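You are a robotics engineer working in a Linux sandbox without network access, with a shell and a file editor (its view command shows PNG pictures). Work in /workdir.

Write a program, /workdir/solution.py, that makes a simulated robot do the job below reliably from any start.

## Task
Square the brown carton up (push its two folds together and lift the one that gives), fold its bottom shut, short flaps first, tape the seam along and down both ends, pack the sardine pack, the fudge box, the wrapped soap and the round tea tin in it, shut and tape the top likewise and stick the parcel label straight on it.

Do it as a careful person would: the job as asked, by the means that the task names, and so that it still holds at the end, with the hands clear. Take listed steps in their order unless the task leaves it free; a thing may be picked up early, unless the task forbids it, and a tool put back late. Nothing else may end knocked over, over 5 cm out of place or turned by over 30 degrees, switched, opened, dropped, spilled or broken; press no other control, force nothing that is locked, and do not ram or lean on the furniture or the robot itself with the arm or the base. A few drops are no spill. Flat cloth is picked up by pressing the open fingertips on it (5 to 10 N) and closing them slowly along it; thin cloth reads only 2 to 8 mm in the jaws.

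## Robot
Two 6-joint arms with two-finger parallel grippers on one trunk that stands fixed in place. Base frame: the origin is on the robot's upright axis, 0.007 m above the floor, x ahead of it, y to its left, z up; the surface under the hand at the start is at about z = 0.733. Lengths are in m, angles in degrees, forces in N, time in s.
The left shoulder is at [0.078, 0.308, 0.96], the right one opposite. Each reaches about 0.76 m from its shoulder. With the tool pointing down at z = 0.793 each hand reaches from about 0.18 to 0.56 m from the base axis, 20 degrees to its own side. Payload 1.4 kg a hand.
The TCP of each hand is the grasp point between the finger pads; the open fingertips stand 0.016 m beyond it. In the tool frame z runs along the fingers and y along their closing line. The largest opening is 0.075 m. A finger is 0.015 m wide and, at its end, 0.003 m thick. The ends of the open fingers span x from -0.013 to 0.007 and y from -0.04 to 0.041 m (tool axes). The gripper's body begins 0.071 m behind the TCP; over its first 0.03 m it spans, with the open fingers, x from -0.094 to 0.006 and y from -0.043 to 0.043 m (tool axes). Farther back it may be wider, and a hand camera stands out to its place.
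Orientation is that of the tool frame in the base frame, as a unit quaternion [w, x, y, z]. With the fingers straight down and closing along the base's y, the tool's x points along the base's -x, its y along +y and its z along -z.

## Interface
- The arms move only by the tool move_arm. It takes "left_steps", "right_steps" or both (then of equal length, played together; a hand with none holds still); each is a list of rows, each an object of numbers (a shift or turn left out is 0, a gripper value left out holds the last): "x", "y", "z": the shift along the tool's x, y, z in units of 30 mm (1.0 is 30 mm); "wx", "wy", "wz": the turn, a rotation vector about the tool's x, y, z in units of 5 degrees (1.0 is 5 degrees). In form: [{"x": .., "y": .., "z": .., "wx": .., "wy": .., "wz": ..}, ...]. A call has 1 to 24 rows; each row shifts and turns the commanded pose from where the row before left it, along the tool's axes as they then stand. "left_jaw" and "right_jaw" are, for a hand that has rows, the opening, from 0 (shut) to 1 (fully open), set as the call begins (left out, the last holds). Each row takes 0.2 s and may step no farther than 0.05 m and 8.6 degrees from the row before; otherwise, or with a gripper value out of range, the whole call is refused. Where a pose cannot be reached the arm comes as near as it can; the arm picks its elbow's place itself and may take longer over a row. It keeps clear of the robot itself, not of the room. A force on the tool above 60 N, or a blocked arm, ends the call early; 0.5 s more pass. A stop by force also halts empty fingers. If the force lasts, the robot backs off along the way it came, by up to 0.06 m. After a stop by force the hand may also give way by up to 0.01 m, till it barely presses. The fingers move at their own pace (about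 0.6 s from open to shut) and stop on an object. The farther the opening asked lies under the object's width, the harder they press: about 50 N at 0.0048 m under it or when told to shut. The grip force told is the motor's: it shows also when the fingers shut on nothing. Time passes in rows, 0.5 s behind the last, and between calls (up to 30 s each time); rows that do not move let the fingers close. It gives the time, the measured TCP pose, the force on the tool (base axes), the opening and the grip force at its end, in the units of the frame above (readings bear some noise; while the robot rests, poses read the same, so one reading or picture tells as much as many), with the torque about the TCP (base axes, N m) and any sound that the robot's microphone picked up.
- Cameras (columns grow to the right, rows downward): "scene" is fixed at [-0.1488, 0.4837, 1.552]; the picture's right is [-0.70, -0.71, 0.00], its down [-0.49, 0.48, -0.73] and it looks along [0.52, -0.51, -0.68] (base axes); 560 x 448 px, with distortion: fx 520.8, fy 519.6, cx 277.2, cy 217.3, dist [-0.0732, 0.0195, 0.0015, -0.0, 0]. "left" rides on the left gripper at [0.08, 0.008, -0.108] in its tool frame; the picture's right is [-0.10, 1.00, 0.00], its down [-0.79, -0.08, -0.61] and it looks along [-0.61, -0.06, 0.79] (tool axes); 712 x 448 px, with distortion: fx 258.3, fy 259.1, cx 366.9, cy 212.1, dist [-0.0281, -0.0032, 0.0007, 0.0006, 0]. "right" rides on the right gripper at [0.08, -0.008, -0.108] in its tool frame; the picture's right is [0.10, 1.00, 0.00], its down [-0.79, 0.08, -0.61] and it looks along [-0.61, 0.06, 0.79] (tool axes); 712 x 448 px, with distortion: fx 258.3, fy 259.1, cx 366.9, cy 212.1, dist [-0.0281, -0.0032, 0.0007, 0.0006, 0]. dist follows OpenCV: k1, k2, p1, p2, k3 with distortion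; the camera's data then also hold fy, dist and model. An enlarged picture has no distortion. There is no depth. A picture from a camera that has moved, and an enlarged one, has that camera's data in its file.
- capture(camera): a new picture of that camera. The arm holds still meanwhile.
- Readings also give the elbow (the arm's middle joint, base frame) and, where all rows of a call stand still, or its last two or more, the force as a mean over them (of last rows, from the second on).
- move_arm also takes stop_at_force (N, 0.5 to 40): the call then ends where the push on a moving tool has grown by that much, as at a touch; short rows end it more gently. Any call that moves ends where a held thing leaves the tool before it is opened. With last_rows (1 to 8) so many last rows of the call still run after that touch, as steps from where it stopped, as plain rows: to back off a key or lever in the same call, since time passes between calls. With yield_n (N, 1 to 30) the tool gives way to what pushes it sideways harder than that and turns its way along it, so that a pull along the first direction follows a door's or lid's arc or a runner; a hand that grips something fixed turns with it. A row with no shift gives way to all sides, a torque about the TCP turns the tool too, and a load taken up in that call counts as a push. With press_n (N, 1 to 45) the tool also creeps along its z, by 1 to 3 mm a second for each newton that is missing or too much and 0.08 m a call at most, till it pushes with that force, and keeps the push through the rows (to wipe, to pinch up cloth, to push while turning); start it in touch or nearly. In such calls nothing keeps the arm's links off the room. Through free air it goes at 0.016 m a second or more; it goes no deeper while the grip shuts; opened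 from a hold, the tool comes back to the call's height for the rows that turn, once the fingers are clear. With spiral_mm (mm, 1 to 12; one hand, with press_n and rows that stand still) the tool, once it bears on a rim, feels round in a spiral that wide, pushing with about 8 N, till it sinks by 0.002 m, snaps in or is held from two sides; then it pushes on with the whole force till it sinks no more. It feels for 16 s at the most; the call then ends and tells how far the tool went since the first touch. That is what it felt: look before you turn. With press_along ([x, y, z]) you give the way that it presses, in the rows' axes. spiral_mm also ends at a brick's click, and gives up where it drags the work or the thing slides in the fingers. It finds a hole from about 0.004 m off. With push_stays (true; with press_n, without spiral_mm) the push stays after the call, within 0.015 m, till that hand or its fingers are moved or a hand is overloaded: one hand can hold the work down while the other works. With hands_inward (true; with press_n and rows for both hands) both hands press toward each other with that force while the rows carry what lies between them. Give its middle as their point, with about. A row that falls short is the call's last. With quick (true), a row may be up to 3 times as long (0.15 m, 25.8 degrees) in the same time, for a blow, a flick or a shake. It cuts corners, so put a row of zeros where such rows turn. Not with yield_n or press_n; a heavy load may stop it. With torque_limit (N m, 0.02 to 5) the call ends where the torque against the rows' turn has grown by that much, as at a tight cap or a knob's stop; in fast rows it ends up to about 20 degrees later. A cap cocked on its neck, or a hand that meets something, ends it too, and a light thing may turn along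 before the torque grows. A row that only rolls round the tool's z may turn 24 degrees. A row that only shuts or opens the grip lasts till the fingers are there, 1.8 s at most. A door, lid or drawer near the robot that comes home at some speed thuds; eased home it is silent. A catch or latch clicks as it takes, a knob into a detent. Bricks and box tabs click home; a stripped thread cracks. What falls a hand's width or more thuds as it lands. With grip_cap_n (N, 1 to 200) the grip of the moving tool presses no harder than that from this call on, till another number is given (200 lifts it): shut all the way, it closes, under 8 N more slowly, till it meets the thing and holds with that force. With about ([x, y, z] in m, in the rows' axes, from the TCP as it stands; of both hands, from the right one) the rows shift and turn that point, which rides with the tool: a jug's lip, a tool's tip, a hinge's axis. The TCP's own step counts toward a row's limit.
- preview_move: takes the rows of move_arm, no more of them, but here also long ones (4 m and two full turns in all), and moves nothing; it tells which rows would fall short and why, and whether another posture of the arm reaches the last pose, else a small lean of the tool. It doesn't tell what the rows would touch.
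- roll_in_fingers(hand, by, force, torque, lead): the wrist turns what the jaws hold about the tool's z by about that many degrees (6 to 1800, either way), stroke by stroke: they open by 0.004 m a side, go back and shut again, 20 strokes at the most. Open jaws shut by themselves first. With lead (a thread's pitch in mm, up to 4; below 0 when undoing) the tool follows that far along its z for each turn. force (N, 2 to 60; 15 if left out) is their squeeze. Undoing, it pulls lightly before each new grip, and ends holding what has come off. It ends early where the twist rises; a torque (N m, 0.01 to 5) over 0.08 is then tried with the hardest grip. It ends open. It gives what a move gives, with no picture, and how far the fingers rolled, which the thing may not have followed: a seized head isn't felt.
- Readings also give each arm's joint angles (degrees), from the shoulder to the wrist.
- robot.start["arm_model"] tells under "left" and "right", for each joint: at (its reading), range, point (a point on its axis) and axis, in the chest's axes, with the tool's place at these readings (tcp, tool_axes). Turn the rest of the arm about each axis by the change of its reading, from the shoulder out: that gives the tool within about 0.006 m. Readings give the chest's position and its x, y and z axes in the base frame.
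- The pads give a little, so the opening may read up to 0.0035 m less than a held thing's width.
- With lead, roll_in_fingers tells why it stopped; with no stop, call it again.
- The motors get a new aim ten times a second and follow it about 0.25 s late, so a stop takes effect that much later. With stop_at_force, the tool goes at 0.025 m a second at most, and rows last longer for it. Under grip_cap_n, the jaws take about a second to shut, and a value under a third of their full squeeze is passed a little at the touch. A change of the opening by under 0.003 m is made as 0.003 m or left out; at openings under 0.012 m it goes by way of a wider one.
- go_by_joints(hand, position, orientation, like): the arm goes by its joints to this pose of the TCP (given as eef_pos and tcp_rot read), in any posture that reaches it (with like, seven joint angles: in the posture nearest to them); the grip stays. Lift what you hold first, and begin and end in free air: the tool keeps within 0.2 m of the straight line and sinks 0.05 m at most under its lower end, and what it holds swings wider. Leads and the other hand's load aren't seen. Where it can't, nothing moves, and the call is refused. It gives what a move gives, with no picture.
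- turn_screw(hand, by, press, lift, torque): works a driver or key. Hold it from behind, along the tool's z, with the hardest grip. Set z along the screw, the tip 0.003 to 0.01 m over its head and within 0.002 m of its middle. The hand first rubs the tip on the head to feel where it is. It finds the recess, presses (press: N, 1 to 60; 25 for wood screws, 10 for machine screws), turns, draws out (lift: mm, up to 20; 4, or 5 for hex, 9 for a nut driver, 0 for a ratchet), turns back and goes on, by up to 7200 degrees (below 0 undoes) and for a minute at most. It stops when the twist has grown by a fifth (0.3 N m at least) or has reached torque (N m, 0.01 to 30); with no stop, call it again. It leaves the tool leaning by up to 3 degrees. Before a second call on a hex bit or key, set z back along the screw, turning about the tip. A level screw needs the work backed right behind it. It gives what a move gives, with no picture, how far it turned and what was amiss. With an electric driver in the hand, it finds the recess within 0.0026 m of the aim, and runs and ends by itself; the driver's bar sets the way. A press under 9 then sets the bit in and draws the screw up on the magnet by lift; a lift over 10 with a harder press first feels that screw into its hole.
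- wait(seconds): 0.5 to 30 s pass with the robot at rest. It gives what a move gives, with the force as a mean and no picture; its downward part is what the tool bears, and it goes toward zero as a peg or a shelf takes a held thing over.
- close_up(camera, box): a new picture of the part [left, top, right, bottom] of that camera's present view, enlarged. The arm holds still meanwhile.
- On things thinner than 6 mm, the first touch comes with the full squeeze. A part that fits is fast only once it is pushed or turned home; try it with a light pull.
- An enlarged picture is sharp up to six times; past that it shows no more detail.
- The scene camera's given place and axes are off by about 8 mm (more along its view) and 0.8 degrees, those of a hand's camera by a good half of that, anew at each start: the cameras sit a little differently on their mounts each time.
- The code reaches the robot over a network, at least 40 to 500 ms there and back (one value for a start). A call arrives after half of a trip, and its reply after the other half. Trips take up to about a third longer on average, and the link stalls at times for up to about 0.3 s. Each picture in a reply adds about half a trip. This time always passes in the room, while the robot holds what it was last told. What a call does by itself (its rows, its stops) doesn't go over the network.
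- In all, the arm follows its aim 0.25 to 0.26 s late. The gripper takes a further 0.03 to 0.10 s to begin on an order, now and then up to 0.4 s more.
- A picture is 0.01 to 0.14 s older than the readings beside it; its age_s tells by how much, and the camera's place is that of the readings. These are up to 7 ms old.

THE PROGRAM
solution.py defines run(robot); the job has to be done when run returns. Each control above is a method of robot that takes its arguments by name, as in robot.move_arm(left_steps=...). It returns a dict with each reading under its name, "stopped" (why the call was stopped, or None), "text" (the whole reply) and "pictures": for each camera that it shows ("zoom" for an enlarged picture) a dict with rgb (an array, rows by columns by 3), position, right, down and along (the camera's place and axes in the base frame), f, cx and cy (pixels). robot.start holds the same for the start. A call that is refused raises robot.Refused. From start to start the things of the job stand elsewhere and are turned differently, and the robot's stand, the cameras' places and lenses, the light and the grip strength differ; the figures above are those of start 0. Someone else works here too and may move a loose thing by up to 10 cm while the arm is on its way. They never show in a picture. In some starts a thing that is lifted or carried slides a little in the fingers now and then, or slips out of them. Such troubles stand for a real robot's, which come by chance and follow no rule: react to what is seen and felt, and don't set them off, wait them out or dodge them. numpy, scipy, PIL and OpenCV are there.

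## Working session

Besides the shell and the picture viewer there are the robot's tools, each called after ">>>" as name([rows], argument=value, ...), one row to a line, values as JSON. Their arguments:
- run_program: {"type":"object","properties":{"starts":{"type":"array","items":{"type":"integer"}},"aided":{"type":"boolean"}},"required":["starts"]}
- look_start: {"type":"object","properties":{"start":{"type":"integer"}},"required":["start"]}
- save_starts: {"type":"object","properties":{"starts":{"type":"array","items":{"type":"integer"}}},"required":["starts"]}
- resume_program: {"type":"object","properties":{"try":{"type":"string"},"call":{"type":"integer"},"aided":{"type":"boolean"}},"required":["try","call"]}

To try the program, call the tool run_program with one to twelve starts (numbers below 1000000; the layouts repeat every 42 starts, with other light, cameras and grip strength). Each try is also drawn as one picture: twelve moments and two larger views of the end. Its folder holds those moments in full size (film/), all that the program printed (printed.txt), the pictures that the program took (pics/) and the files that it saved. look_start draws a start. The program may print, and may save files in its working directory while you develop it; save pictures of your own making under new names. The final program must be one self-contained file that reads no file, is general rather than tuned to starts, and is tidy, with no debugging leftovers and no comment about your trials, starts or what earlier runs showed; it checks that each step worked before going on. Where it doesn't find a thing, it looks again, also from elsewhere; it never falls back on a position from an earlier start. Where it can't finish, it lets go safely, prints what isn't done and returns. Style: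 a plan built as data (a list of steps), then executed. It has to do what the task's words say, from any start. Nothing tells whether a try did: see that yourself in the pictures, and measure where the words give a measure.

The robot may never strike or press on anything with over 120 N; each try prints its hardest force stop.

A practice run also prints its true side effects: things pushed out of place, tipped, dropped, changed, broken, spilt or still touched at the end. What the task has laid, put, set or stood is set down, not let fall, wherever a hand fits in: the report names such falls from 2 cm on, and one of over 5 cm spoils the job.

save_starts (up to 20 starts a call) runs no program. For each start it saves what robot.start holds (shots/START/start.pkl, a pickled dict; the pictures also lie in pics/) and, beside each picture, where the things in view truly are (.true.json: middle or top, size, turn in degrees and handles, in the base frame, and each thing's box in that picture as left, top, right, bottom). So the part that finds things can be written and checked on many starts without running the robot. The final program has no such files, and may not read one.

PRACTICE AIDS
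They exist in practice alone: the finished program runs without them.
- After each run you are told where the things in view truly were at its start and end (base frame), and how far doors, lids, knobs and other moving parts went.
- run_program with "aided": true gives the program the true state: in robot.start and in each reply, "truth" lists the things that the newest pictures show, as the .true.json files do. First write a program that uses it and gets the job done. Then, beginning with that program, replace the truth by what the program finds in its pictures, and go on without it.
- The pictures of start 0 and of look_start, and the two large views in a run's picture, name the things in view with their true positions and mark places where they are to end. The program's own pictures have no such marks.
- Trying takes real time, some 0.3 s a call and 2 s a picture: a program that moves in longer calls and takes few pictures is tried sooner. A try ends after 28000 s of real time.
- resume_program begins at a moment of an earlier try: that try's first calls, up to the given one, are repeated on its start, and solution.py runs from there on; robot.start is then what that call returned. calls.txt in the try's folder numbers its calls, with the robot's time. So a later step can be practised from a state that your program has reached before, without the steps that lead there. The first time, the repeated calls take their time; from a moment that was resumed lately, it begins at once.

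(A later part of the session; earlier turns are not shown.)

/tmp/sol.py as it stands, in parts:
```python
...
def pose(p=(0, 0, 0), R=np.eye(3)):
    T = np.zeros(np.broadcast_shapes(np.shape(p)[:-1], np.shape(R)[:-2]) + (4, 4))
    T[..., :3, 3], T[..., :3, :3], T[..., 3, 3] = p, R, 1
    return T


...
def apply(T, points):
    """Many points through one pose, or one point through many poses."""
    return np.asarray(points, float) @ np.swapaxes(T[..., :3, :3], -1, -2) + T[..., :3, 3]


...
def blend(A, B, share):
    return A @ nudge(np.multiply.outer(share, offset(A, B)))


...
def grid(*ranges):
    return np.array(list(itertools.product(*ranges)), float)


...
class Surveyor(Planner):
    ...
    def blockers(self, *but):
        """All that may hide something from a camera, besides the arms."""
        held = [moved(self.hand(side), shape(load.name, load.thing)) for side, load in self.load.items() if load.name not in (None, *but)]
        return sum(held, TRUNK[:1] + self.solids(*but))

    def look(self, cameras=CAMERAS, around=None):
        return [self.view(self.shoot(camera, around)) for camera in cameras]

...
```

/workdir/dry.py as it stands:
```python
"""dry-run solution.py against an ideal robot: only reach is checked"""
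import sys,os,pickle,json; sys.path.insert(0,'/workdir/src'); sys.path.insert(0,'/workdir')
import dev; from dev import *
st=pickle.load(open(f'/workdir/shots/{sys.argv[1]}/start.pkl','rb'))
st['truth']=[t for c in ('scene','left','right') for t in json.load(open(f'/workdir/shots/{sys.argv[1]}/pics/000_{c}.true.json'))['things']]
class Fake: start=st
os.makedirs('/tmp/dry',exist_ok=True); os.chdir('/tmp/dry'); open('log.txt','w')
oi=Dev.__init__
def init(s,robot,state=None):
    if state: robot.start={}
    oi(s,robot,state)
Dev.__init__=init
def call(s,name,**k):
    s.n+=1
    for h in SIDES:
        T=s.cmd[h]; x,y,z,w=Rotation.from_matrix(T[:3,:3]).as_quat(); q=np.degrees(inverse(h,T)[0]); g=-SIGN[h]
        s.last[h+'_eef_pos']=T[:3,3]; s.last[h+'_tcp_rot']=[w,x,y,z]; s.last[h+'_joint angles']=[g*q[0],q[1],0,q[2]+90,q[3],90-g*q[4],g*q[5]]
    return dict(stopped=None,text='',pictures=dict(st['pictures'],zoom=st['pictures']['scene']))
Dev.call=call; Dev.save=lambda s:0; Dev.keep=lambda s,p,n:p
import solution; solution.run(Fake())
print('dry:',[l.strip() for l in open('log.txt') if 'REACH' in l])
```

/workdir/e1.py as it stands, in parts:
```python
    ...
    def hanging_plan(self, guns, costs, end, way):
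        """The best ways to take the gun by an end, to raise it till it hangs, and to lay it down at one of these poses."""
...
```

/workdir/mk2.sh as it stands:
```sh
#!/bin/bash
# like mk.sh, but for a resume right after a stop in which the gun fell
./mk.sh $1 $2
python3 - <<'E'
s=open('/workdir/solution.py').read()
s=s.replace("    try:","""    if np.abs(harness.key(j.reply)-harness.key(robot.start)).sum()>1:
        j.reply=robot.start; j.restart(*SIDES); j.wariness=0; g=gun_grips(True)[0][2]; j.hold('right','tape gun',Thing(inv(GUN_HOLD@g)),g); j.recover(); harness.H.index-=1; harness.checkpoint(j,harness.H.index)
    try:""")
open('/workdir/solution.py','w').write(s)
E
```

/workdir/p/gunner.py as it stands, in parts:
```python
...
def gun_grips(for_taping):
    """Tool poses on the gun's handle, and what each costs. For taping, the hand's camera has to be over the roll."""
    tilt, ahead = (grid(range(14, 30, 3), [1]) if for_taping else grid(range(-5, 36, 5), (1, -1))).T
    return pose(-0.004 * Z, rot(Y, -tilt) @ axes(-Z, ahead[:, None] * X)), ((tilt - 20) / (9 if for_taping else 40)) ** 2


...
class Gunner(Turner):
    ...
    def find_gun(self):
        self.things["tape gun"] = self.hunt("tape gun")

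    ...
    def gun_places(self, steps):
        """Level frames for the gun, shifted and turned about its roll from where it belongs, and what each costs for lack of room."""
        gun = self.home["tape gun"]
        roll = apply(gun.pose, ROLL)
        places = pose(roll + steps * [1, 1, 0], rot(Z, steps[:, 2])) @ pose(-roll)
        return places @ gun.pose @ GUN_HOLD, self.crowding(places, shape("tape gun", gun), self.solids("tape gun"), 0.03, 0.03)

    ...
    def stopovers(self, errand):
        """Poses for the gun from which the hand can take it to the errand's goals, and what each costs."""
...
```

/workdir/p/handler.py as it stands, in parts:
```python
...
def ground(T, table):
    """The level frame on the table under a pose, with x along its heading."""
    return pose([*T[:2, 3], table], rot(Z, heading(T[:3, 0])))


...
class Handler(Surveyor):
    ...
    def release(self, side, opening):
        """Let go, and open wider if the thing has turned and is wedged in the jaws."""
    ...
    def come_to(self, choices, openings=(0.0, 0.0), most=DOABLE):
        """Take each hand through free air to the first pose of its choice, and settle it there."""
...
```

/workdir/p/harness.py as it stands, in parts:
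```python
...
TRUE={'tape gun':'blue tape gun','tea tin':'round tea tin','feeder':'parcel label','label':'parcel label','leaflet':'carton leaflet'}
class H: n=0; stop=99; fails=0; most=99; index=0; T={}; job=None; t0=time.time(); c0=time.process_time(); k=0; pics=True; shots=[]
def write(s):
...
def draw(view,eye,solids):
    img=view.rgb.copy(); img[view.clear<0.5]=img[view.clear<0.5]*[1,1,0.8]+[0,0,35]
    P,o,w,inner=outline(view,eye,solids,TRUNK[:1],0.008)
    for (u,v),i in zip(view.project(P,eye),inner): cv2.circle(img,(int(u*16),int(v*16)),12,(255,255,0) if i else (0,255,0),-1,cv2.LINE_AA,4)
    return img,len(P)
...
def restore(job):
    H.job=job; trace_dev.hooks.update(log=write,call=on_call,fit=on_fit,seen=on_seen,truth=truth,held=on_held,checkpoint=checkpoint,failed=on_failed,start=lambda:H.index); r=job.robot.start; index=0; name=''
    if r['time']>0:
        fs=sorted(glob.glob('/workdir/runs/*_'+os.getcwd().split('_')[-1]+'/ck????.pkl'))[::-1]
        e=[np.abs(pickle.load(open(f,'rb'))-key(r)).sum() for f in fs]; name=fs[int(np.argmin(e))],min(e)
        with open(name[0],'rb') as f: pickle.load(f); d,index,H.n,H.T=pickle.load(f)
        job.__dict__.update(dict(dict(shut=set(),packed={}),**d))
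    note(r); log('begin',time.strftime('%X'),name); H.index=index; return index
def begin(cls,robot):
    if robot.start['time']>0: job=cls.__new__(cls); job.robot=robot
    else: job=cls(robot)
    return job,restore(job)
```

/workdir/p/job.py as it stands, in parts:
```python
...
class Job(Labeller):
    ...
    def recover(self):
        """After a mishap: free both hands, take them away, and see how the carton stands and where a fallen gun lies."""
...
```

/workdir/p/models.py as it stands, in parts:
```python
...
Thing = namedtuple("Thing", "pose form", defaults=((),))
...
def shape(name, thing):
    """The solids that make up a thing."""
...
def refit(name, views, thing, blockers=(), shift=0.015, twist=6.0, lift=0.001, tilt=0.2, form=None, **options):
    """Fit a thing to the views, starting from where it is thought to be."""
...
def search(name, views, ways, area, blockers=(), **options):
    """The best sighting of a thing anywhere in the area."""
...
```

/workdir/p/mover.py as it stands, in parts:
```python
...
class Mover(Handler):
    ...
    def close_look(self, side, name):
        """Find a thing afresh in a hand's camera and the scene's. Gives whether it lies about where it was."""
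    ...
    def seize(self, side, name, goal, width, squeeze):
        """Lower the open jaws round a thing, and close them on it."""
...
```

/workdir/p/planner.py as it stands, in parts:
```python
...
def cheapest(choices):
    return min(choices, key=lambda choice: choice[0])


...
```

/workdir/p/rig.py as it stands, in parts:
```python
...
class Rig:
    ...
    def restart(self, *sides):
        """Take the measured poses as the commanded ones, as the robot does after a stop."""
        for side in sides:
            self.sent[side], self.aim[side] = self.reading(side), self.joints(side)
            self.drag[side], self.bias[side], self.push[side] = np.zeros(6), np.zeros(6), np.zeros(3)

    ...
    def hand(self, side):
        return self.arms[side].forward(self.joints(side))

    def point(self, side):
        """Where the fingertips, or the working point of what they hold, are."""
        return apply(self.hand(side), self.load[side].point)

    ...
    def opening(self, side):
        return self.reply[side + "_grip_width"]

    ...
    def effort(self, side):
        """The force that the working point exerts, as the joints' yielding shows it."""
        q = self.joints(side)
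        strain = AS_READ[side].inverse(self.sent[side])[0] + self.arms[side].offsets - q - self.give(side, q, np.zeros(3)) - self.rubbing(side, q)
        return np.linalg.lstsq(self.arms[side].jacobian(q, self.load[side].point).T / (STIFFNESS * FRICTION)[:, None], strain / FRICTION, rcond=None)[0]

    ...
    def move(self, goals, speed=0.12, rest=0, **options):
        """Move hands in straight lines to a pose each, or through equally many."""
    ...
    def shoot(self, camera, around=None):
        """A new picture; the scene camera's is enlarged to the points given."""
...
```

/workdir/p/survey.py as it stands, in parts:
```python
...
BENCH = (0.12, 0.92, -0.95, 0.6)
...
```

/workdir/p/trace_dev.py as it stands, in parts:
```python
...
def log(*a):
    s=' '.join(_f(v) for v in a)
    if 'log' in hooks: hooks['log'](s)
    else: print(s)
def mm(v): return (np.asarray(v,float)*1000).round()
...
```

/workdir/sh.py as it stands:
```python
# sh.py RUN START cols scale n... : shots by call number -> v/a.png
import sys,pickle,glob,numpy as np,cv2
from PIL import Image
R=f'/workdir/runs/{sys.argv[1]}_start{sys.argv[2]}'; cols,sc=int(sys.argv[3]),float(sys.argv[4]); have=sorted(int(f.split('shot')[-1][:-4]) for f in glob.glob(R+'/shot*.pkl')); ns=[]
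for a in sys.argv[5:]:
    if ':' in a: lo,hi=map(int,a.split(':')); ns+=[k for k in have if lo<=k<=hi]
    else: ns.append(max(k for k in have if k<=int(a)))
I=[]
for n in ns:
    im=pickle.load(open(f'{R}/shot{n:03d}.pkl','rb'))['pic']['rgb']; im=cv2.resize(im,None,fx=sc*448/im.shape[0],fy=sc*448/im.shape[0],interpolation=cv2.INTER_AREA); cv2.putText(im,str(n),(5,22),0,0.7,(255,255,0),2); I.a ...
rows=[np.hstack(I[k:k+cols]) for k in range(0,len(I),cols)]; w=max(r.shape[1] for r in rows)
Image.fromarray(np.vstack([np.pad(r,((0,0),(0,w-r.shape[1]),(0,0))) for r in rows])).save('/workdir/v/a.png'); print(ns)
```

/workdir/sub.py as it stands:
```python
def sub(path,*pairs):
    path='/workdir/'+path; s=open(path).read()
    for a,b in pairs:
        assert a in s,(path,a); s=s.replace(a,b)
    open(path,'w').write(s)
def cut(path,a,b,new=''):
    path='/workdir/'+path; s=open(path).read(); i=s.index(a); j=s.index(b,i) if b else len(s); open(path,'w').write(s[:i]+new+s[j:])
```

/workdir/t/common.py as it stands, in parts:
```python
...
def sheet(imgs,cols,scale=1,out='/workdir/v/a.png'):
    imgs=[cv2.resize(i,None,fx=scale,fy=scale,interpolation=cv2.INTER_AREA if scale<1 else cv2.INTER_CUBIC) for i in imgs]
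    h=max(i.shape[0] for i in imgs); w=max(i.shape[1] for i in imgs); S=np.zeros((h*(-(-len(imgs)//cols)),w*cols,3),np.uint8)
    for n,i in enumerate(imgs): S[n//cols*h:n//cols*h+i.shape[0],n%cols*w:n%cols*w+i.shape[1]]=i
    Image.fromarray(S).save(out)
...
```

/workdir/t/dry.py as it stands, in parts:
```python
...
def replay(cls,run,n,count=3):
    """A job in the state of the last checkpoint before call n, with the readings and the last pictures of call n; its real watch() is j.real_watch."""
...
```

>>> resume_program(try="092_start10", call=681, aided=true)

```text
start 10: the program ran to its end; ended at 1180 s after 96 calls; force stops 0; side effects: none; picture: runs/102_start10/film.png
truly, at the start (base frame, m): brown carton middle [0.467, -0.163, 0.742], turned -55.0 degrees; sardine pack middle [0.395, 0.126, 0.755], turned 79.0 degrees; brown carton inside top [0.43, -0.188, 0.829], turned -55.0 degrees; fudge box middle [0.271, 0.103, 0.758], turned 62.0 degrees; wrapped soap middle [0.321, 0.257, 0.755], turned 180.0 degrees; round tea tin middle [0.405, 0.012, 0.761], turned 96.0 degrees; parcel label middle [0.517, 0.122, 0.816], turned -54.0 degrees; brown carton left bottom flap middle [0.373, -0.186, 0.749], turned to 0.0 degrees (shut 90.0, open 0.0); brown carton front bottom flap middle [0.39, -0.217, 0.742], turned to 0.0 degrees (shut 90.0, open 0.0); brown carton left wall middle [0.447, -0.134, 0.749], turned to 2.0 degrees (shut 90.0, open 0.0); brown carton left top flap middle [0.52, -0.082, 0.749], turned to 0.0 degrees (shut 90.0, open 0.0); brown carton front top flap middle [0.544, -0.109, 0.742], turned to 0.0 degrees (shut 90.0, open 0.0); brown carton back bottom flap middle [0.488, -0.356, 0.752], turned to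 0.0 degrees (shut 90.0, open 0.0); brown carton back wall middle [0.565, -0.302, 0.752], turned to 178.0 degrees (shut 90.0, open 0.0); brown carton right bottom flap middle [0.511, -0.382, 0.745], turned to -0.0 degrees (shut 90.0, open 0.0); brown carton back top flap middle [0.641, -0.248, 0.752], turned to 0.0 degrees (shut 90.0, open 0.0)
truly, at the end (base frame, m): brown carton middle [0.316, -0.212, 0.877], turned -53.0 degrees; sardine pack middle [0.395, 0.126, 0.755], turned 79.0 degrees; brown carton inside top [0.385, -0.16, 0.922], turned -53.0 degrees; fudge box middle [0.271, 0.104, 0.758], turned 62.0 degrees; wrapped soap middle [0.321, 0.257, 0.755], turned 180.0 degrees; round tea tin middle [0.229, 0.031, 0.761], turned 146.0 degrees; parcel label middle [0.517, 0.122, 0.816], turned -54.0 degrees; blue tape gun middle [0.593, -0.645, 0.768], turned 107.0 degrees; brown carton left wall middle [0.314, -0.064, 0.877], turned to 88.0 degrees (shut 90.0, open 0.0); brown carton right wall middle [0.46, -0.26, 0.877], turned to 88.0 degrees (shut 90.0, open 0.0); brown carton left bottom flap middle [0.339, -0.1, 0.925], turned to 88.8 degrees (shut 90.0, open 0.0); brown carton right top flap middle [0.459, -0.259, 0.787], turned to 0.8 degrees (shut 90.0, open 0.0); brown carton left top flap middle [0.315, -0.065, 0.787], turned to 0.5 degrees (shut 90.0, open 0.0); brown carton right bottom flap middle [0.435, -0.224, 0.925], turned to 88.6 degrees (shut 90.0, open 0.0); label feeder middle [0.538, 0.138, 0.778], turned -54.0 degrees; brown carton back bottom flap middle [0.435, -0.13, 0.96], turned to 41.4 degrees (shut 90.0, open 0.0)
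truly, parts that move: brown carton left bottom flap turns from 90 (shut) to 0 (open) degrees: 0 at the start, 0 to 138.7 on the way, 88.8 at the end; brown carton front bottom flap turns from 90 (shut) to 0 (open) degrees: 0 at the start, -1.9 to 90.3 on the way, 52.8 at the end; brown carton left wall turns from 90 (shut) to 0 (open) degrees: 2 at the start, 2 to 135 on the way, 88 at the end; brown carton left top flap turns from 90 (shut) to 0 (open) degrees: 0 at the start, 0 to 0.5 on the way, 0.5 at the end; brown carton front top flap turns from 90 (shut) to 0 (open) degrees: 0 at the start, -0.8 to 2.9 on the way, 0.9 at the end; brown carton back bottom flap turns from 90 (shut) to 0 (open) degrees: 0 at the start, -7.3 to 73.3 on the way, 41.4 at the end; brown carton back wall turns from 90 (shut) to 0 (open) degrees: 178 at the start, 45 to 178 on the way, 92 at the end; brown carton right bottom flap turns from 90 (shut) to 0 (open) degrees: -0 at the start, -0.4 to 133.4 on the way, 88.6 at the end
Could not put the tape gun back: stopped in row 11 (right hand): the held thing left the tool; the commanded pose is now the measured one.
Could not put the tape gun back: stopped in row 7 (right hand): the held thing left the tool; the commanded pose is now the measured one.
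Could not put the tape gun back: stopped in row 9 (right hand): the held thing left the tool; the commanded pose is now the measured one.
```

```bash
cd /workdir; cut -c1-230 runs/102_start10/log.txt
```

```text
710 begin 19:02:15 (/workdir/runs/096_start10/ck0710.pkl 206)
722   seen carton 0.55/0.55 439 [387 -164 139] yaw 126 roll 180 pitch 0 c 89 top [2 1 -0 -1] bot [90 90 90 90] ERR [2 -4 2] -0.7 [1 2 1 -1 -2 1 49 1 37]
725   seen tape gun 0.66/0.66 130 [557 -470 29] 118 ERR [-137 151 0] 117 []
725 STEP 9  | sim 1058 wall 815 cpu 3
728   seen sardine pack 0.65/0.71 97 [396 124 13] 78 ERR [1 -2 -2] -0.7 [-0.04]
728   seen tea tin 0.54/0.72 61 [230 39 20] 150 ERR [1 8 -1] 0 [-0.03]
728    gun is off by 74 180
728    hang 0.026 ((r 0.7) (r 0.6) (r 0.6)) [555 -466 776] [475 -443 1.07e+03] [323 -358 1.07e+03 536 -562 776]
733   seen tape gun 0.54/0.54 201 [553 -476 29] 118 ERR [-80 -49 2] -2.6 []
738    gripped tape gun 24 26 9.7
739   call move_arm stopped in row 11 (right hand): the held thing left the tool; the commanded pose is now the measured one ()
739      strain right:(206 15) 29
739 FAILED return_gun stopped in row 11 (right hand): the held thing left the tool; the commanded pose is now the measured one (return_gun:137 move_gun:105 hang_gun:87 move:182 play:159)
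742     at failure TRUE [385 -160 137] yaw 127 roll 180 pitch 0 c 88 top [0 0 1 1] bot [89 41 89 53]
754   seen carton 0.64/0.64 396 [389 -161 139] yaw 126 roll 180 pitch 0 c 89 top [2 2 -0 -2] bot [90 90 90 90] ERR [4 -1 2] -0.9 [1 2 1 -1 -3 1 49 1 37]
757   seen tape gun 0.71/0.71 124 [510 -506 29] 125 ERR [-76 -59 2] -2.5 []
760    gun is off by 32 180
760    hang 0.026 ((r 0.7) (r 0.4) (r 0.6)) [508 -502 777] [473 -456 1.07e+03] [323 -358 1.07e+03 536 -562 776]
765   seen tape gun 0.56/0.56 192 [511 -505 30] 126 ERR [-76 -58 2] -2.5 []
770    gripped tape gun 24 26 12.1
771   call move_arm stopped in row 7 (right hand): the held thing left the tool; the commanded pose is now the measured one ()
771      strain right:(216 18) 28
771 FAILED return_gun stopped in row 7 (right hand): the held thing left the tool; the commanded pose is now the measured one (return_gun:137 move_gun:105 hang_gun:87 move:182 play:159)
774     at failure TRUE [385 -160 137] yaw 127 roll 180 pitch 0 c 88 top [0 0 1 1] bot [89 41 89 53]
786   seen carton 0.64/0.64 393 [388 -160 139] yaw 126 roll 180 pitch 0 c 89 top [2 2 -0 -2] bot [90 90 90 90] ERR [3 -1 2] -0.8 [1 2 2 -1 -3 1 49 1 37]
789   seen tape gun 0.69/0.69 111 [519 -516 29] 120 ERR [-81 -53 1] -3.7 []
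792    gun is off by 35 180
792    hang 0.026 ((r 0.7) (r 0.5) (r 0.6)) [517 -512 776] [436 -492 1.07e+03] [323 -358 1.07e+03 536 -562 776]
796   seen tape gun 0.56/0.56 187 [516 -522 29] 121 ERR [-79 -52 2] -2.2 []
800   call move_arm stopped in row 10 (right hand): the held thing left the tool; the commanded pose is now the measured one ()
802    gripped tape gun 24 26 12.3
803   call move_arm stopped in row 9 (right hand): the held thing left the tool; the commanded pose is now the measured one ()
803      strain right:(231 17) 29
803 FAILED return_gun stopped in row 9 (right hand): the held thing left the tool; the commanded pose is now the measured one (return_gun:137 move_gun:105 hang_gun:87 move:182 play:159)
806     at failure TRUE [385 -160 137] yaw 127 roll 180 pitch 0 c 88 top [0 0 1 1] bot [89 41 89 53]
806 LEFT ()
```

```bash
cd /workdir; awk '$1>=729 && $1<=745' runs/102_start10/read.txt | sed 's/ l \[.* r \[/ r [/' | cut -c1-120; sed -n '1,3p;20,32p' runs/102_start10/calls.txt; python3 sh.py 102 10 3 0.9 732 741 742
```

```text
729 r [550 -456 860] q [-15 43 74 39 109 46] F [-11 2 0] w 60.5 0
730 r [552 -461 861] q [-15 43 74 39 110 45] F [-10 3 0] w 60.5 0
731 r [552 -461 859] q [-15 44 74 39 110 46] F [-6 2 1] w 60.5 0
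734 r [551 -476 815] q [-17 48 77 31 108 44] F [2 1 3] w 60.5 0
735 r [553 -477 816] q [-17 48 77 30 108 43] F [-2 1 2] w 60.5 0
736 r [552 -477 781] q [-17 51 80 24 109 44] F [2 1 3] w 60.5 0
737 r [549 -477 778] q [-17 51 80 25 109 43] F [-8 3 2] w 24.1 10
738 r [550 -476 778] q [-17 51 80 25 109 44] F [-5 2 2] w 24.1 10
739 r [543 -470 903] q [-17 36 78 37 107 38] F [0 0 -1] w 0.4 0
743 r [543 -470 903] q [-17 36 78 37 107 38] F [0 -1 0] w 0.4 0
744 r [544 -470 903] q [-17 36 78 37 107 38] F [2 0 2] w 0.4 0
745 r [545 -470 903] q [-17 36 78 37 107 38] F [2 -1 2] w 0.4 0
1 4.1 s move_arm
2 9.6 s move_arm
3 10.4 s move_arm
20 32.6 s capture
21 36.4 s move_arm
22 36.6 s capture
23 39.4 s move_arm
24 39.5 s capture
25 44.7 s move_arm
26 46.9 s move_arm
27 47.0 s capture
28 49.8 s move_arm
29 50.0 s capture
30 54.2 s move_arm
31 54.3 s capture
32 56.5 s move_arm
[732, 741, 742]
```

View /workdir/v/a.png

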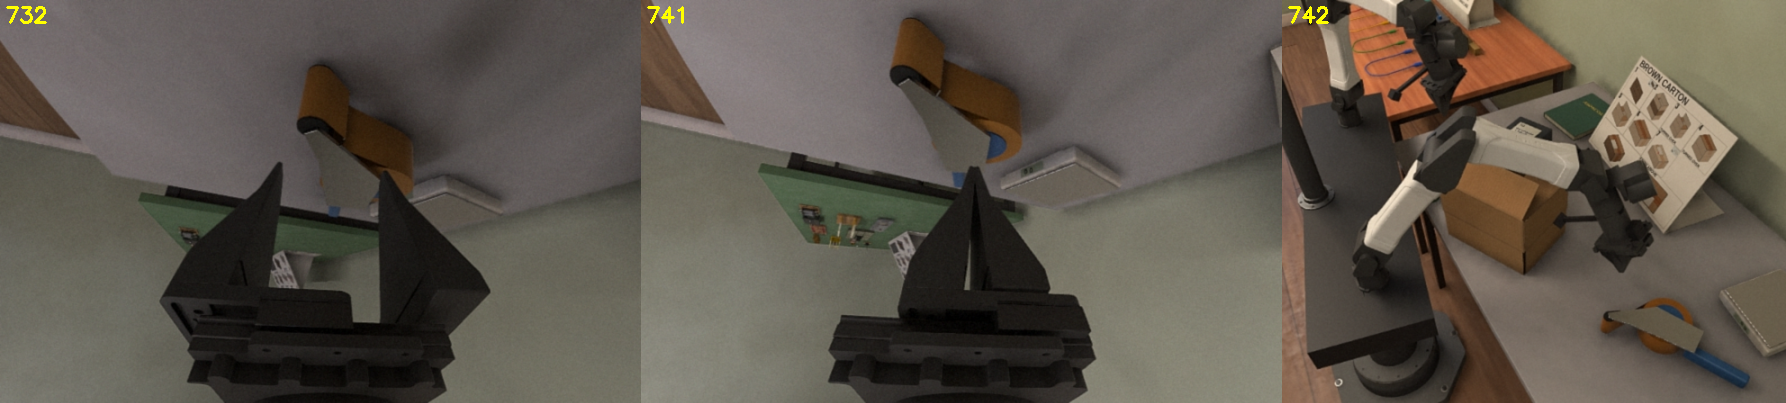

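```bash
cd /workdir; cat > solution.py <<'EOF'
import os; os.environ['OPENBLAS_NUM_THREADS']='1'
import sys; sys.path.insert(0,'/workdir/p')
from job import *
import harness
def tell(j,tag):
    j.shoot('scene'); t=harness.H.T['blue tape gun']; c=np.array(t['centre']); h=np.array(t['handles'][0]); H=inv(j.hand('right'))
    log(tag,'w',mm(j.opening('right')),j.reply['right_gripper_force'],'z',mm(j.point('right')[2]-j.table),'tilt',t['tilt'],'foot',mm(t['foot_top_z'][0]-j.table),'centre in hand',mm(apply(H,c)),'r',mm(np.linalg.norm(apply(H,c)-[0,0,.008])),'handle',mm(apply(H,h)),'F',j.effort('right').round())
def run(robot):
    j,i=harness.begin(Job,robot)
    j.reply=robot.start; j.restart(*SIDES); j.wariness=0; j.recover(); j.find_gun()
    steps = grid(np.arange(-0.02, 0.03, 0.01), np.arange(-0.02, 0.03, 0.01), range(-15, 16, 5)); E=Errand('tape gun',*gun_grips(False),*j.gun_places(steps))
    for force,deep in ((200,.008),(35,.008)):
      try:
        gun=j.gun
        cost,pick,hang,lay,width,laid=cheapest(j.hanging_plan(*j.stopovers(E),GUN_ENDS[1],w) for w in (1,-1))
        j.come_to([pick],[.06]); j.close_look('right','tape gun')
        j.seize('right','tape gun',pose(-deep*Z)@j.gun.pose@inv(gun.pose)@pick.poses[1],width,force); tell(j,'grip %d'%force)
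        j.load['right']=Load(weight=3); P=j.hand('right'); log('tool z',P[:3,2],hang.poses[2][:3,2])
        W=[*blend(P,hang.poses[1],np.linspace(0,1,5)[1:]),*blend(hang.poses[1],hang.poses[2],np.linspace(0,1,5)[1:])]
        for T in W: j.move({'right':T},.06); tell(j,'up')
        j.look()
        for T in W[-2::-2]+[P]: j.move({'right':T},.06); tell(j,'down')
        j.release('right',.05)
      except Failed as e: log('FAILED',e)
      j.load['right']=Load(); j.recover(); j.find_gun()
EOF
mkdir -p ckbak; mv runs/096_start10/ck*.pkl runs/095_start10/ck*.pkl runs/102_start10/ck*.pkl ckbak/ 2>/dev/null; ls runs/*_start10/ck* | sed 's/\/ck.*//' | uniq -c
```

```text
      1 runs/047_start10
      2 runs/060_start10
     13 runs/090_start10
      1 runs/091_start10
     11 runs/092_start10
      2 runs/095_start10
```

>>> resume_program(try="092_start10", call=681, aided=true)

```text
start 10: the program crashed; ended at 1169 s after 91 calls; force stops 0; side effects: none; picture: runs/103_start10/film.png
truly, at the start (base frame, m): brown carton middle [0.467, -0.163, 0.742], turned -55.0 degrees; sardine pack middle [0.395, 0.126, 0.755], turned 79.0 degrees; brown carton inside top [0.43, -0.188, 0.829], turned -55.0 degrees; fudge box middle [0.271, 0.103, 0.758], turned 62.0 degrees; wrapped soap middle [0.321, 0.257, 0.755], turned 180.0 degrees; round tea tin middle [0.405, 0.012, 0.761], turned 96.0 degrees; parcel label middle [0.517, 0.122, 0.816], turned -54.0 degrees; brown carton left bottom flap middle [0.373, -0.186, 0.749], turned to 0.0 degrees (shut 90.0, open 0.0); brown carton front bottom flap middle [0.39, -0.217, 0.742], turned to 0.0 degrees (shut 90.0, open 0.0); brown carton left wall middle [0.447, -0.134, 0.749], turned to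 2.0 degrees (shut 90.0, open 0.0); brown carton left top flap middle [0.52, -0.082, 0.749], turned to 0.0 degrees (shut 90.0, open 0.0); brown carton front top flap middle [0.544, -0.109, 0.742], turned to 0.0 degrees (shut 90.0, open 0.0); brown carton back bottom flap middle [0.488, -0.356, 0.752], turned to 0.0 degrees (shut 90.0, open 0.0); brown carton back wall middle [0.565, -0.302, 0.752], turned to 178.0 degrees (shut 90.0, open 0.0); brown carton right bottom flap middle [0.511, -0.382, 0.745], turned to -0.0 degrees (shut 90.0, open 0.0); brown carton back top flap middle [0.641, -0.248, 0.752], turned to 0.0 degrees (shut 90.0, open 0.0)
truly, at the end (base frame, m): brown carton middle [0.352, -0.206, 0.877], turned -43.0 degrees; sardine pack middle [0.395, 0.126, 0.755], turned 79.0 degrees; fudge box middle [0.271, 0.104, 0.758], turned 62.0 degrees; wrapped soap middle [0.321, 0.257, 0.755], turned 180.0 degrees; round tea tin middle [0.229, 0.031, 0.761], turned 146.0 degrees; parcel label middle [0.517, 0.122, 0.816], turned -54.0 degrees; brown carton front bottom flap middle [0.375, -0.18, 0.953], turned to 53.4 degrees (shut 90.0, open 0.0); brown carton left bottom flap middle [0.354, -0.092, 0.925], turned to 88.9 degrees (shut 90.0, open 0.0); brown carton right bottom flap middle [0.472, -0.196, 0.925], turned to 88.7 degrees (shut 90.0, open 0.0); brown carton front top flap middle [0.352, -0.205, 0.783], turned to 1.1 degrees (shut 90.0, open 0.0); brown carton left wall middle [0.324, -0.062, 0.877], turned to 87.7 degrees (shut 90.0, open 0.0); brown carton back bottom flap middle [0.455, -0.104, 0.96], turned to 41.5 degrees (shut 90.0, open 0.0); brown carton right wall middle [0.503, -0.227, 0.877], turned to 87.7 degrees (shut 90.0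, open 0.0); brown carton left top flap middle [0.324, -0.062, 0.787], turned to 0.5 degrees (shut 90.0, open 0.0); brown carton back wall middle [0.474, -0.083, 0.877], turned to 92.3 degrees (shut 90.0, open 0.0); brown carton right top flap middle [0.503, -0.227, 0.787], turned to -0.0 degrees (shut 90.0, open 0.0)
truly, parts that move: brown carton left bottom flap turns from 90 (shut) to 0 (open) degrees: 0 at the start, 0 to 88.9 on the way, 88.9 at the end; brown carton front bottom flap turns from 90 (shut) to 0 (open) degrees: 0 at the start, 0 to 90.3 on the way, 53.4 at the end; brown carton left wall turns from 90 (shut) to 0 (open) degrees: 2 at the start, 2 to 88.1 on the way, 87.7 at the end; brown carton left top flap turns from 90 (shut) to 0 (open) degrees: 0 at the start, 0 to 0.5 on the way, 0.5 at the end; brown carton front top flap turns from 90 (shut) to 0 (open) degrees: 0 at the start, -2.9 to 1.1 on the way, 1.1 at the end; brown carton back bottom flap turns from 90 (shut) to 0 (open) degrees: 0 at the start, 0 to 41.5 on the way, 41.5 at the end; brown carton back wall turns from 90 (shut) to 0 (open) degrees: 178 at the start, 91.9 to 178 on the way, 92.3 at the end; brown carton right bottom flap turns from 90 (shut) to 0 (open) degrees: -0 at the start, -0 to 90 on the way, 88.7 at the end
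Traceback (most recent call last):
  File "solution.py", line 25, in run
    j.load['right']=Load(); j.recover(); j.find_gun()
                                         ~~~~~~~~~~^^
  File "/workdir/p/gunner.py", line 31, in find_gun
    self.things["tape gun"] = self.hunt("tape gun")
                              ~~~~~~~~~^^^^^^^^^^^^
  File "/workdir/p/survey.py", line 137, in hunt
    raise Failed(f"the {name} is nowhere in sight")
rig.Failed: the tape gun is nowhere in sight
```

```bash
cd /workdir; grep -v "seen\|strain" runs/103_start10/log.txt | cut -c1-200
```

```text
675 begin 19:06:54 (/workdir/runs/090_start10/ck0675.pkl 234)
680   HEARD (thud)
701   call move_arm None (right hand out of reach, approached as far as the arm can: row 1 (row 1: the arm can't take that pose from this posture; short by 0.01 m and 1.0 degre)
702 FAILED a pose was out of reach
742 FAILED the tape gun is nowhere in sight
```

```bash
cd /workdir; python3 - <<'EOF'
import sys; sys.path.insert(0,'.')
from sub import *
sub('p/harness.py',("        e=[np.abs(","        fs=[H.ck] if H.ck else fs\n        e=[np.abs("),("class H: n=0;","class H: ck=None; n=0;"))
sub('solution.py',("    j,i=harness.begin(Job,robot)","    harness.H.ck='/workdir/runs/092_start10/ck0637.pkl'; j,i=harness.begin(Job,robot); harness.H.n=681"))
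sub('mk2.sh',('s=s.replace("    try:"','s=s.replace("    j,i=","    harness.H.ck=\'/workdir/runs/092_start10/ck0637.pkl\'; j,i=")\ns=s.replace("    try:"'),("j.reply=robot.start;","harness.H.n=681; j.reply=robot.start;"))
EOF
```

```text
(no output)
```

>>> resume_program(try="092_start10", call=681, aided=true)

```text
start 10: the program ran to its end; ended at 1141 s after 57 calls; force stops 0; side effects: none; picture: runs/104_start10/film.png
truly, at the start (base frame, m): brown carton middle [0.467, -0.163, 0.742], turned -55.0 degrees; sardine pack middle [0.395, 0.126, 0.755], turned 79.0 degrees; brown carton inside top [0.43, -0.188, 0.829], turned -55.0 degrees; fudge box middle [0.271, 0.103, 0.758], turned 62.0 degrees; wrapped soap middle [0.321, 0.257, 0.755], turned 180.0 degrees; round tea tin middle [0.405, 0.012, 0.761], turned 96.0 degrees; parcel label middle [0.517, 0.122, 0.816], turned -54.0 degrees; brown carton left bottom flap middle [0.373, -0.186, 0.749], turned to 0.0 degrees (shut 90.0, open 0.0); brown carton front bottom flap middle [0.39, -0.217, 0.742], turned to 0.0 degrees (shut 90.0, open 0.0); brown carton left wall middle [0.447, -0.134, 0.749], turned to 2.0 degrees (shut 90.0, open 0.0); brown carton left top flap middle [0.52, -0.082, 0.749], turned to 0.0 degrees (shut 90.0, open 0.0); brown carton front top flap middle [0.544, -0.109, 0.742], turned to 0.0 degrees (shut 90.0, open 0.0); brown carton back bottom flap middle [0.488, -0.356, 0.752], turned to 0.0 degrees (shut 90.0, open 0.0); brown carton back wall middle [0.565, -0.302, 0.752], turned to 178.0 degrees (shut 90.0, open 0.0); brown carton right bottom flap middle [0.511, -0.382, 0.745], turned to -0.0 degrees (shut 90.0, open 0.0); brown carton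 back top flap middle [0.641, -0.248, 0.752], turned to 0.0 degrees (shut 90.0, open 0.0)
truly, at the end (base frame, m): brown carton middle [0.335, -0.237, 0.877], turned -52.0 degrees; sardine pack middle [0.395, 0.126, 0.755], turned 79.0 degrees; fudge box middle [0.271, 0.104, 0.758], turned 62.0 degrees; wrapped soap middle [0.321, 0.257, 0.755], turned 180.0 degrees; round tea tin middle [0.229, 0.031, 0.761], turned 146.0 degrees; parcel label middle [0.517, 0.122, 0.816], turned -54.0 degrees; brown carton front bottom flap middle [0.362, -0.216, 0.954], turned to 53.1 degrees (shut 90.0, open 0.0); brown carton right bottom flap middle [0.454, -0.248, 0.925], turned to 88.5 degrees (shut 90.0, open 0.0); brown carton right wall middle [0.48, -0.283, 0.877], turned to 88.1 degrees (shut 90.0, open 0.0); brown carton left bottom flap middle [0.356, -0.125, 0.925], turned to 88.8 degrees (shut 90.0, open 0.0); brown carton back bottom flap middle [0.453, -0.153, 0.96], turned to 41.5 degrees (shut 90.0, open 0.0); brown carton left wall middle [0.331, -0.09, 0.877], turned to 88.1 degrees (shut 90.0, open 0.0); brown carton front top flap middle [0.335, -0.237, 0.783], turned to 0.9 degrees (shut 90.0, open 0.0); brown carton right top flap middle [0.48, -0.283, 0.787], turned to 0.2 degrees (shut 90.0, open 0.0); brown carton back wall middle [0.476, -0.135, 0.877], turned to 91.9 degrees (shut 90.0, open 0.0); brown carton left top flap middle [0.331, -0.09, 0.787], turned to 0.5 degrees (shut 90.0, open 0.0)
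truly, parts that move: brown carton left bottom flap turns from 90 (shut) to 0 (open) degrees: 0 at the start, 0 to 88.8 on the way, 88.8 at the end; brown carton front bottom flap turns from 90 (shut) to 0 (open) degrees: 0 at the start, 0 to 53.1 on the way, 53.1 at the end; brown carton left wall turns from 90 (shut) to 0 (open) degrees: 2 at the start, 2 to 88.1 on the way, 88.1 at the end; brown carton left top flap turns from 90 (shut) to 0 (open) degrees: 0 at the start, 0 to 0.5 on the way, 0.5 at the end; brown carton front top flap turns from 90 (shut) to 0 (open) degrees: 0 at the start, 0 to 0.9 on the way, 0.9 at the end; brown carton back bottom flap turns from 90 (shut) to 0 (open) degrees: 0 at the start, 0 to 41.5 on the way, 41.5 at the end; brown carton back wall turns from 90 (shut) to 0 (open) degrees: 178 at the start, 91.9 to 178 on the way, 91.9 at the end; brown carton right bottom flap turns from 90 (shut) to 0 (open) degrees: -0 at the start, -0 to 88.5 on the way, 88.5 at the end
```

```bash
cd /workdir; grep -v "seen\|strain" runs/104_start10/log.txt | cut -c1-200
```

```text
637 begin 19:09:55 (/workdir/runs/092_start10/ck0637.pkl 373)
686   HEARD (thud)
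709    lag [-26 5 -15] [-4 1 -8] [477 -360 30]
709 FAILED the fingers met something on their way to the tape gun
724 FAILED the right hand lacks reach or room
```

```bash
cd /workdir; cut -c1-200 runs/104_start10/log.txt; awk '$1>=682 && $1<=690' runs/104_start10/read.txt | sed 's/ l \[.* r \[/ r [/' | cut -c1-120; python3 - <<'EOF'
import sys; sys.path.insert(0,'t')
from common import *
F=sorted(glob.glob('/workdir/runs/104_start10/film/*.png')); print(F)
F2=sorted(glob.glob('/workdir/runs/103_start10/film/*.png'))
sheet([np.array(Image.open(f).convert('RGB')) for f in (F[0],F[2],F[-1],F2[2])],4,0.8)
EOF
```

```text
637 begin 19:09:55 (/workdir/runs/092_start10/ck0637.pkl 373)
686   HEARD (thud)
693   seen carton 0.82/0.82 428 [406 -186 136] yaw 127 roll -180 pitch 0 c 89 top [2 0 0 1] bot [89 43 89 52] ERR [2 -2 -0] -0.5 [1 1 0 -0 -0 -0 1 0 -1]
696   seen tape gun 0.40/0.47 195 [464 -327 29] -177 ERR [-5 -15 -49] 17.7 []
701   seen tape gun 0.19/0.27 217 [466 -331 29] -177 ERR [-3 -19 -49] 18.3 []
704   seen tape gun 0.39/0.39 135 [448 -363 29] -170 ERR [-21 -50 -49] 25.2 []
709    lag [-26 5 -15] [-4 1 -8] [477 -360 30]
709 FAILED the fingers met something on their way to the tape gun
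721   seen carton 0.81/0.81 433 [406 -186 136] yaw 127 roll -180 pitch 0 c 89 top [2 1 0 1] bot [88 43 88 52] ERR [2 -2 -0] -0.5 [1 1 0 -0 -0 -0 1 -0 -1]
724   seen tape gun 0.44/0.54 186 [474 -308 29] 173 ERR [-17 -17 -49] 21.1 []
724 FAILED the right hand lacks reach or room
735   seen carton 0.82/0.82 431 [406 -186 136] yaw 127 roll -180 pitch 0 c 89 top [2 1 0 1] bot [88 43 88 52] ERR [3 -2 -1] -0.5 [0 1 0 -0 -0 -0 1 -0 -1]
738   seen tape gun 0.44/0.53 186 [475 -307 29] 173 ERR [-16 -16 -49] 20.9 []
682 r [562 -395 1084] q [-26 29 66 39 28 -27] F [1 -1 0] w 22.0 58
683 r [562 -395 1084] q [-26 29 66 39 28 -27] F [1 -2 0] w 22.0 58
684 r [562 -395 1084] q [-26 29 66 39 28 -27] F [1 -3 1] w 22.0 58
685 r [562 -394 1085] q [-26 29 66 39 27 -27] F [-1 0 -2] w 22.0 58
686 r [566 -393 1092] q [-26 29 66 36 26 -27] F [0 -2 0] w 40.0 0
687 r [539 -390 1151] q [-28 26 59 46 20 -32] F [2 2 -5] w 40.0 0
688 r [538 -389 1150] q [-28 26 59 46 20 -32] F [1 3 -4] w 40.0 0
689 r [313 -337 1032] q [-26 -24 118 67 49 -101] F [3 -4 3] w 40.0 0
690 r [314 -337 1032] q [-26 -24 118 67 49 -101] F [2 -2 3] w 40.0 0
['/workdir/runs/104_start10/film/00_1031s.png', '/workdir/runs/104_start10/film/01_1031s.png', '/workdir/runs/104_start10/film/02_1064s.png', '/workdir/runs/104_start10/film/03_1064s.png', '/workdir/runs/104_start10/film/04_1074s.png', '/workdir/runs/104_start10/film/05_1074s.png', '/workdir/runs/104_start10/film/06_1112s.png', '/workdir/runs/104_start10/film/07_1112s.png', '/workdir/runs/104_start10/film/08_1141s.png', '/workdir/runs/104_start10/film/09_1141s.png', '/workdir/runs/104_start10/film/10_1141s.png', '/workdir/runs/104_start10/film/11_1141s.png']
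```

View /workdir/v/a.png

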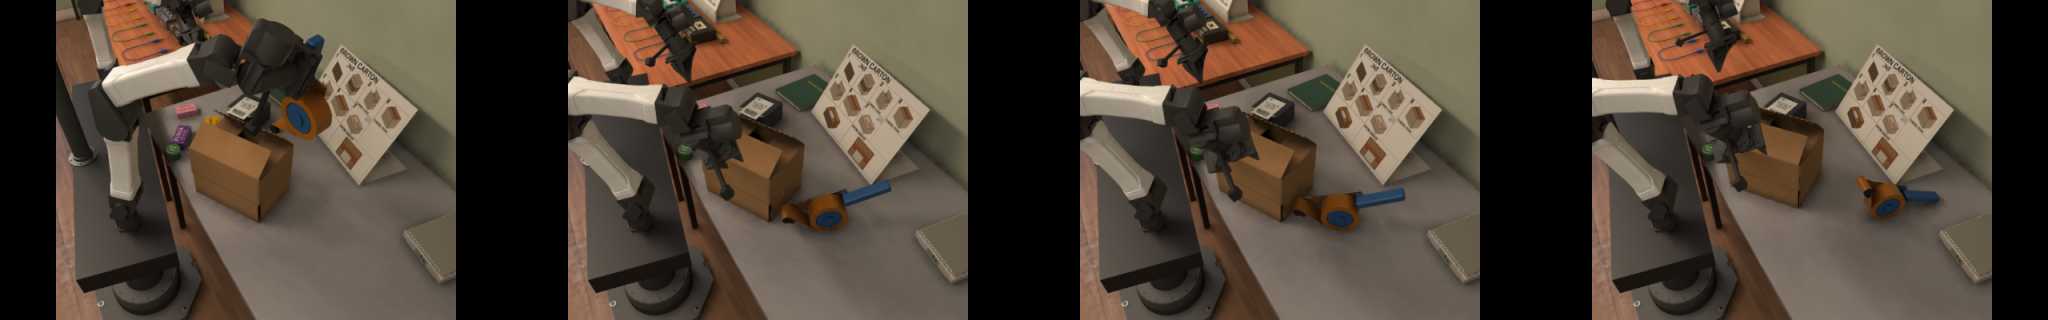

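```bash
cd /workdir; sed -i 's/harness.H.n=681/harness.H.n=698/; s/j.restart(\*SIDES); j.wariness=0; j.recover()/j.wariness=0; [j.regain(s) for s in SIDES]; j.recover()/' solution.py; cd t; cat > gunflip.py <<'EOF'
from dry import *
from job import *
import harness,shutil
I=[]
for run,ns,way in (('092_start10',(706,709,703),rot(X,180)),('104_start10',(696,701,704,724),rot(Y,-47)@rot(X,-90)),('103_start10',(690,),rot(Y,21)@rot(X,-90))):
    if run[0]=='1': shutil.copy('/workdir/runs/092_start10/ck0637.pkl',f'/workdir/runs/{run}/ck0637.pkl')
    views=[]
    for n in ns:
        j=replay(Job,run,n,2); views+=j.look()
    print(harness.H.T['blue tape gun'])
    best=None
    for R in (way,way@rot(Z,0)) if run[0]=='0' else (rot(Y,47)@rot(X,-90),rot(Y,-21)@rot(X,-90)):
        T=Thing(pose(R=R)); low=min(apply(s.pose,PRISMS[s.sides][1].reshape(-1,3)*s.half)[:,2].min() for s in shape('tape gun',T)[:2])
        T=Thing(pose((j.table-low)*Z,R))
        seen=search('tape gun',views[:2],[T],BENCH,j.blockers('tape gun')); print(' way',seen.score)
        if best is None or seen.score>best.score: best=seen
    seen=refit('tape gun',views[:6],best.thing,j.blockers('tape gun'),tilt=6,lift=.006); G=seen.thing.pose; L=inv(ground(G,j.table))@G
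    print(run,seen.score,mm(L[:3,3]),Rotation.from_matrix(L[:3,:3]).as_euler('xyz',degrees=True).round(1))
    I+=[draw(views[1],seen.fit.eyes[1],shape('tape gun',seen.thing))[200:,250:]]
sheet(I,3,1.8)
EOF
python3 gunflip.py; rm -f ../runs/10[34]_start10/ck0637.pkl
```

```text
{'name': 'blue tape gun', 'centre': [0.664, -0.571, 0.768], 'size': [0.307, 0.125, 0.058], 'yaw': 121.0, 'tilt': 175, 'foot_top_z': [0.726, 0.81], 'handles': [[0.698, -0.66, 0.762]], 'n': 703}
 way 0.6992379441738139
 way 0.6992379441738139
092_start10 0.7054184257962485 [ 0.  0. 35.] [177.1  -3.1   0. ]
{'name': 'blue tape gun', 'centre': [0.592, -0.401, 0.818], 'size': [0.307, 0.125, 0.058], 'yaw': 152.0, 'tilt': 90, 'foot_top_z': [0.695, 0.94], 'handles': [[0.66, -0.437, 0.874]], 'n': 716}
 way 0.3646922231310618
 way 0.4091770253208616
104_start10 0.4789489285528352 [  0.   0. 144.] [-97.5 -15.1  -0. ]Traceback (most recent call last):
  File "/workdir/t/gunflip.py", line 9, in <module>
    j=replay(Job,run,n,2); views+=j.look()
  File "/workdir/t/dry.py", line 38, in replay
    d=pickle.load(open(f'/workdir/runs/{run}/shot{k:03d}.pkl','rb')); r=j.reply=d['last']; p=d['pic']
                  ~~~~^^^^^^^^^^^^^^^^^^^^^^^^^^^^^^^^^^^^^^^^^^^^^
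FileNotFoundError: [Errno 2] No such file or directory: '/workdir/runs/103_start10/shot689.pkl'
```

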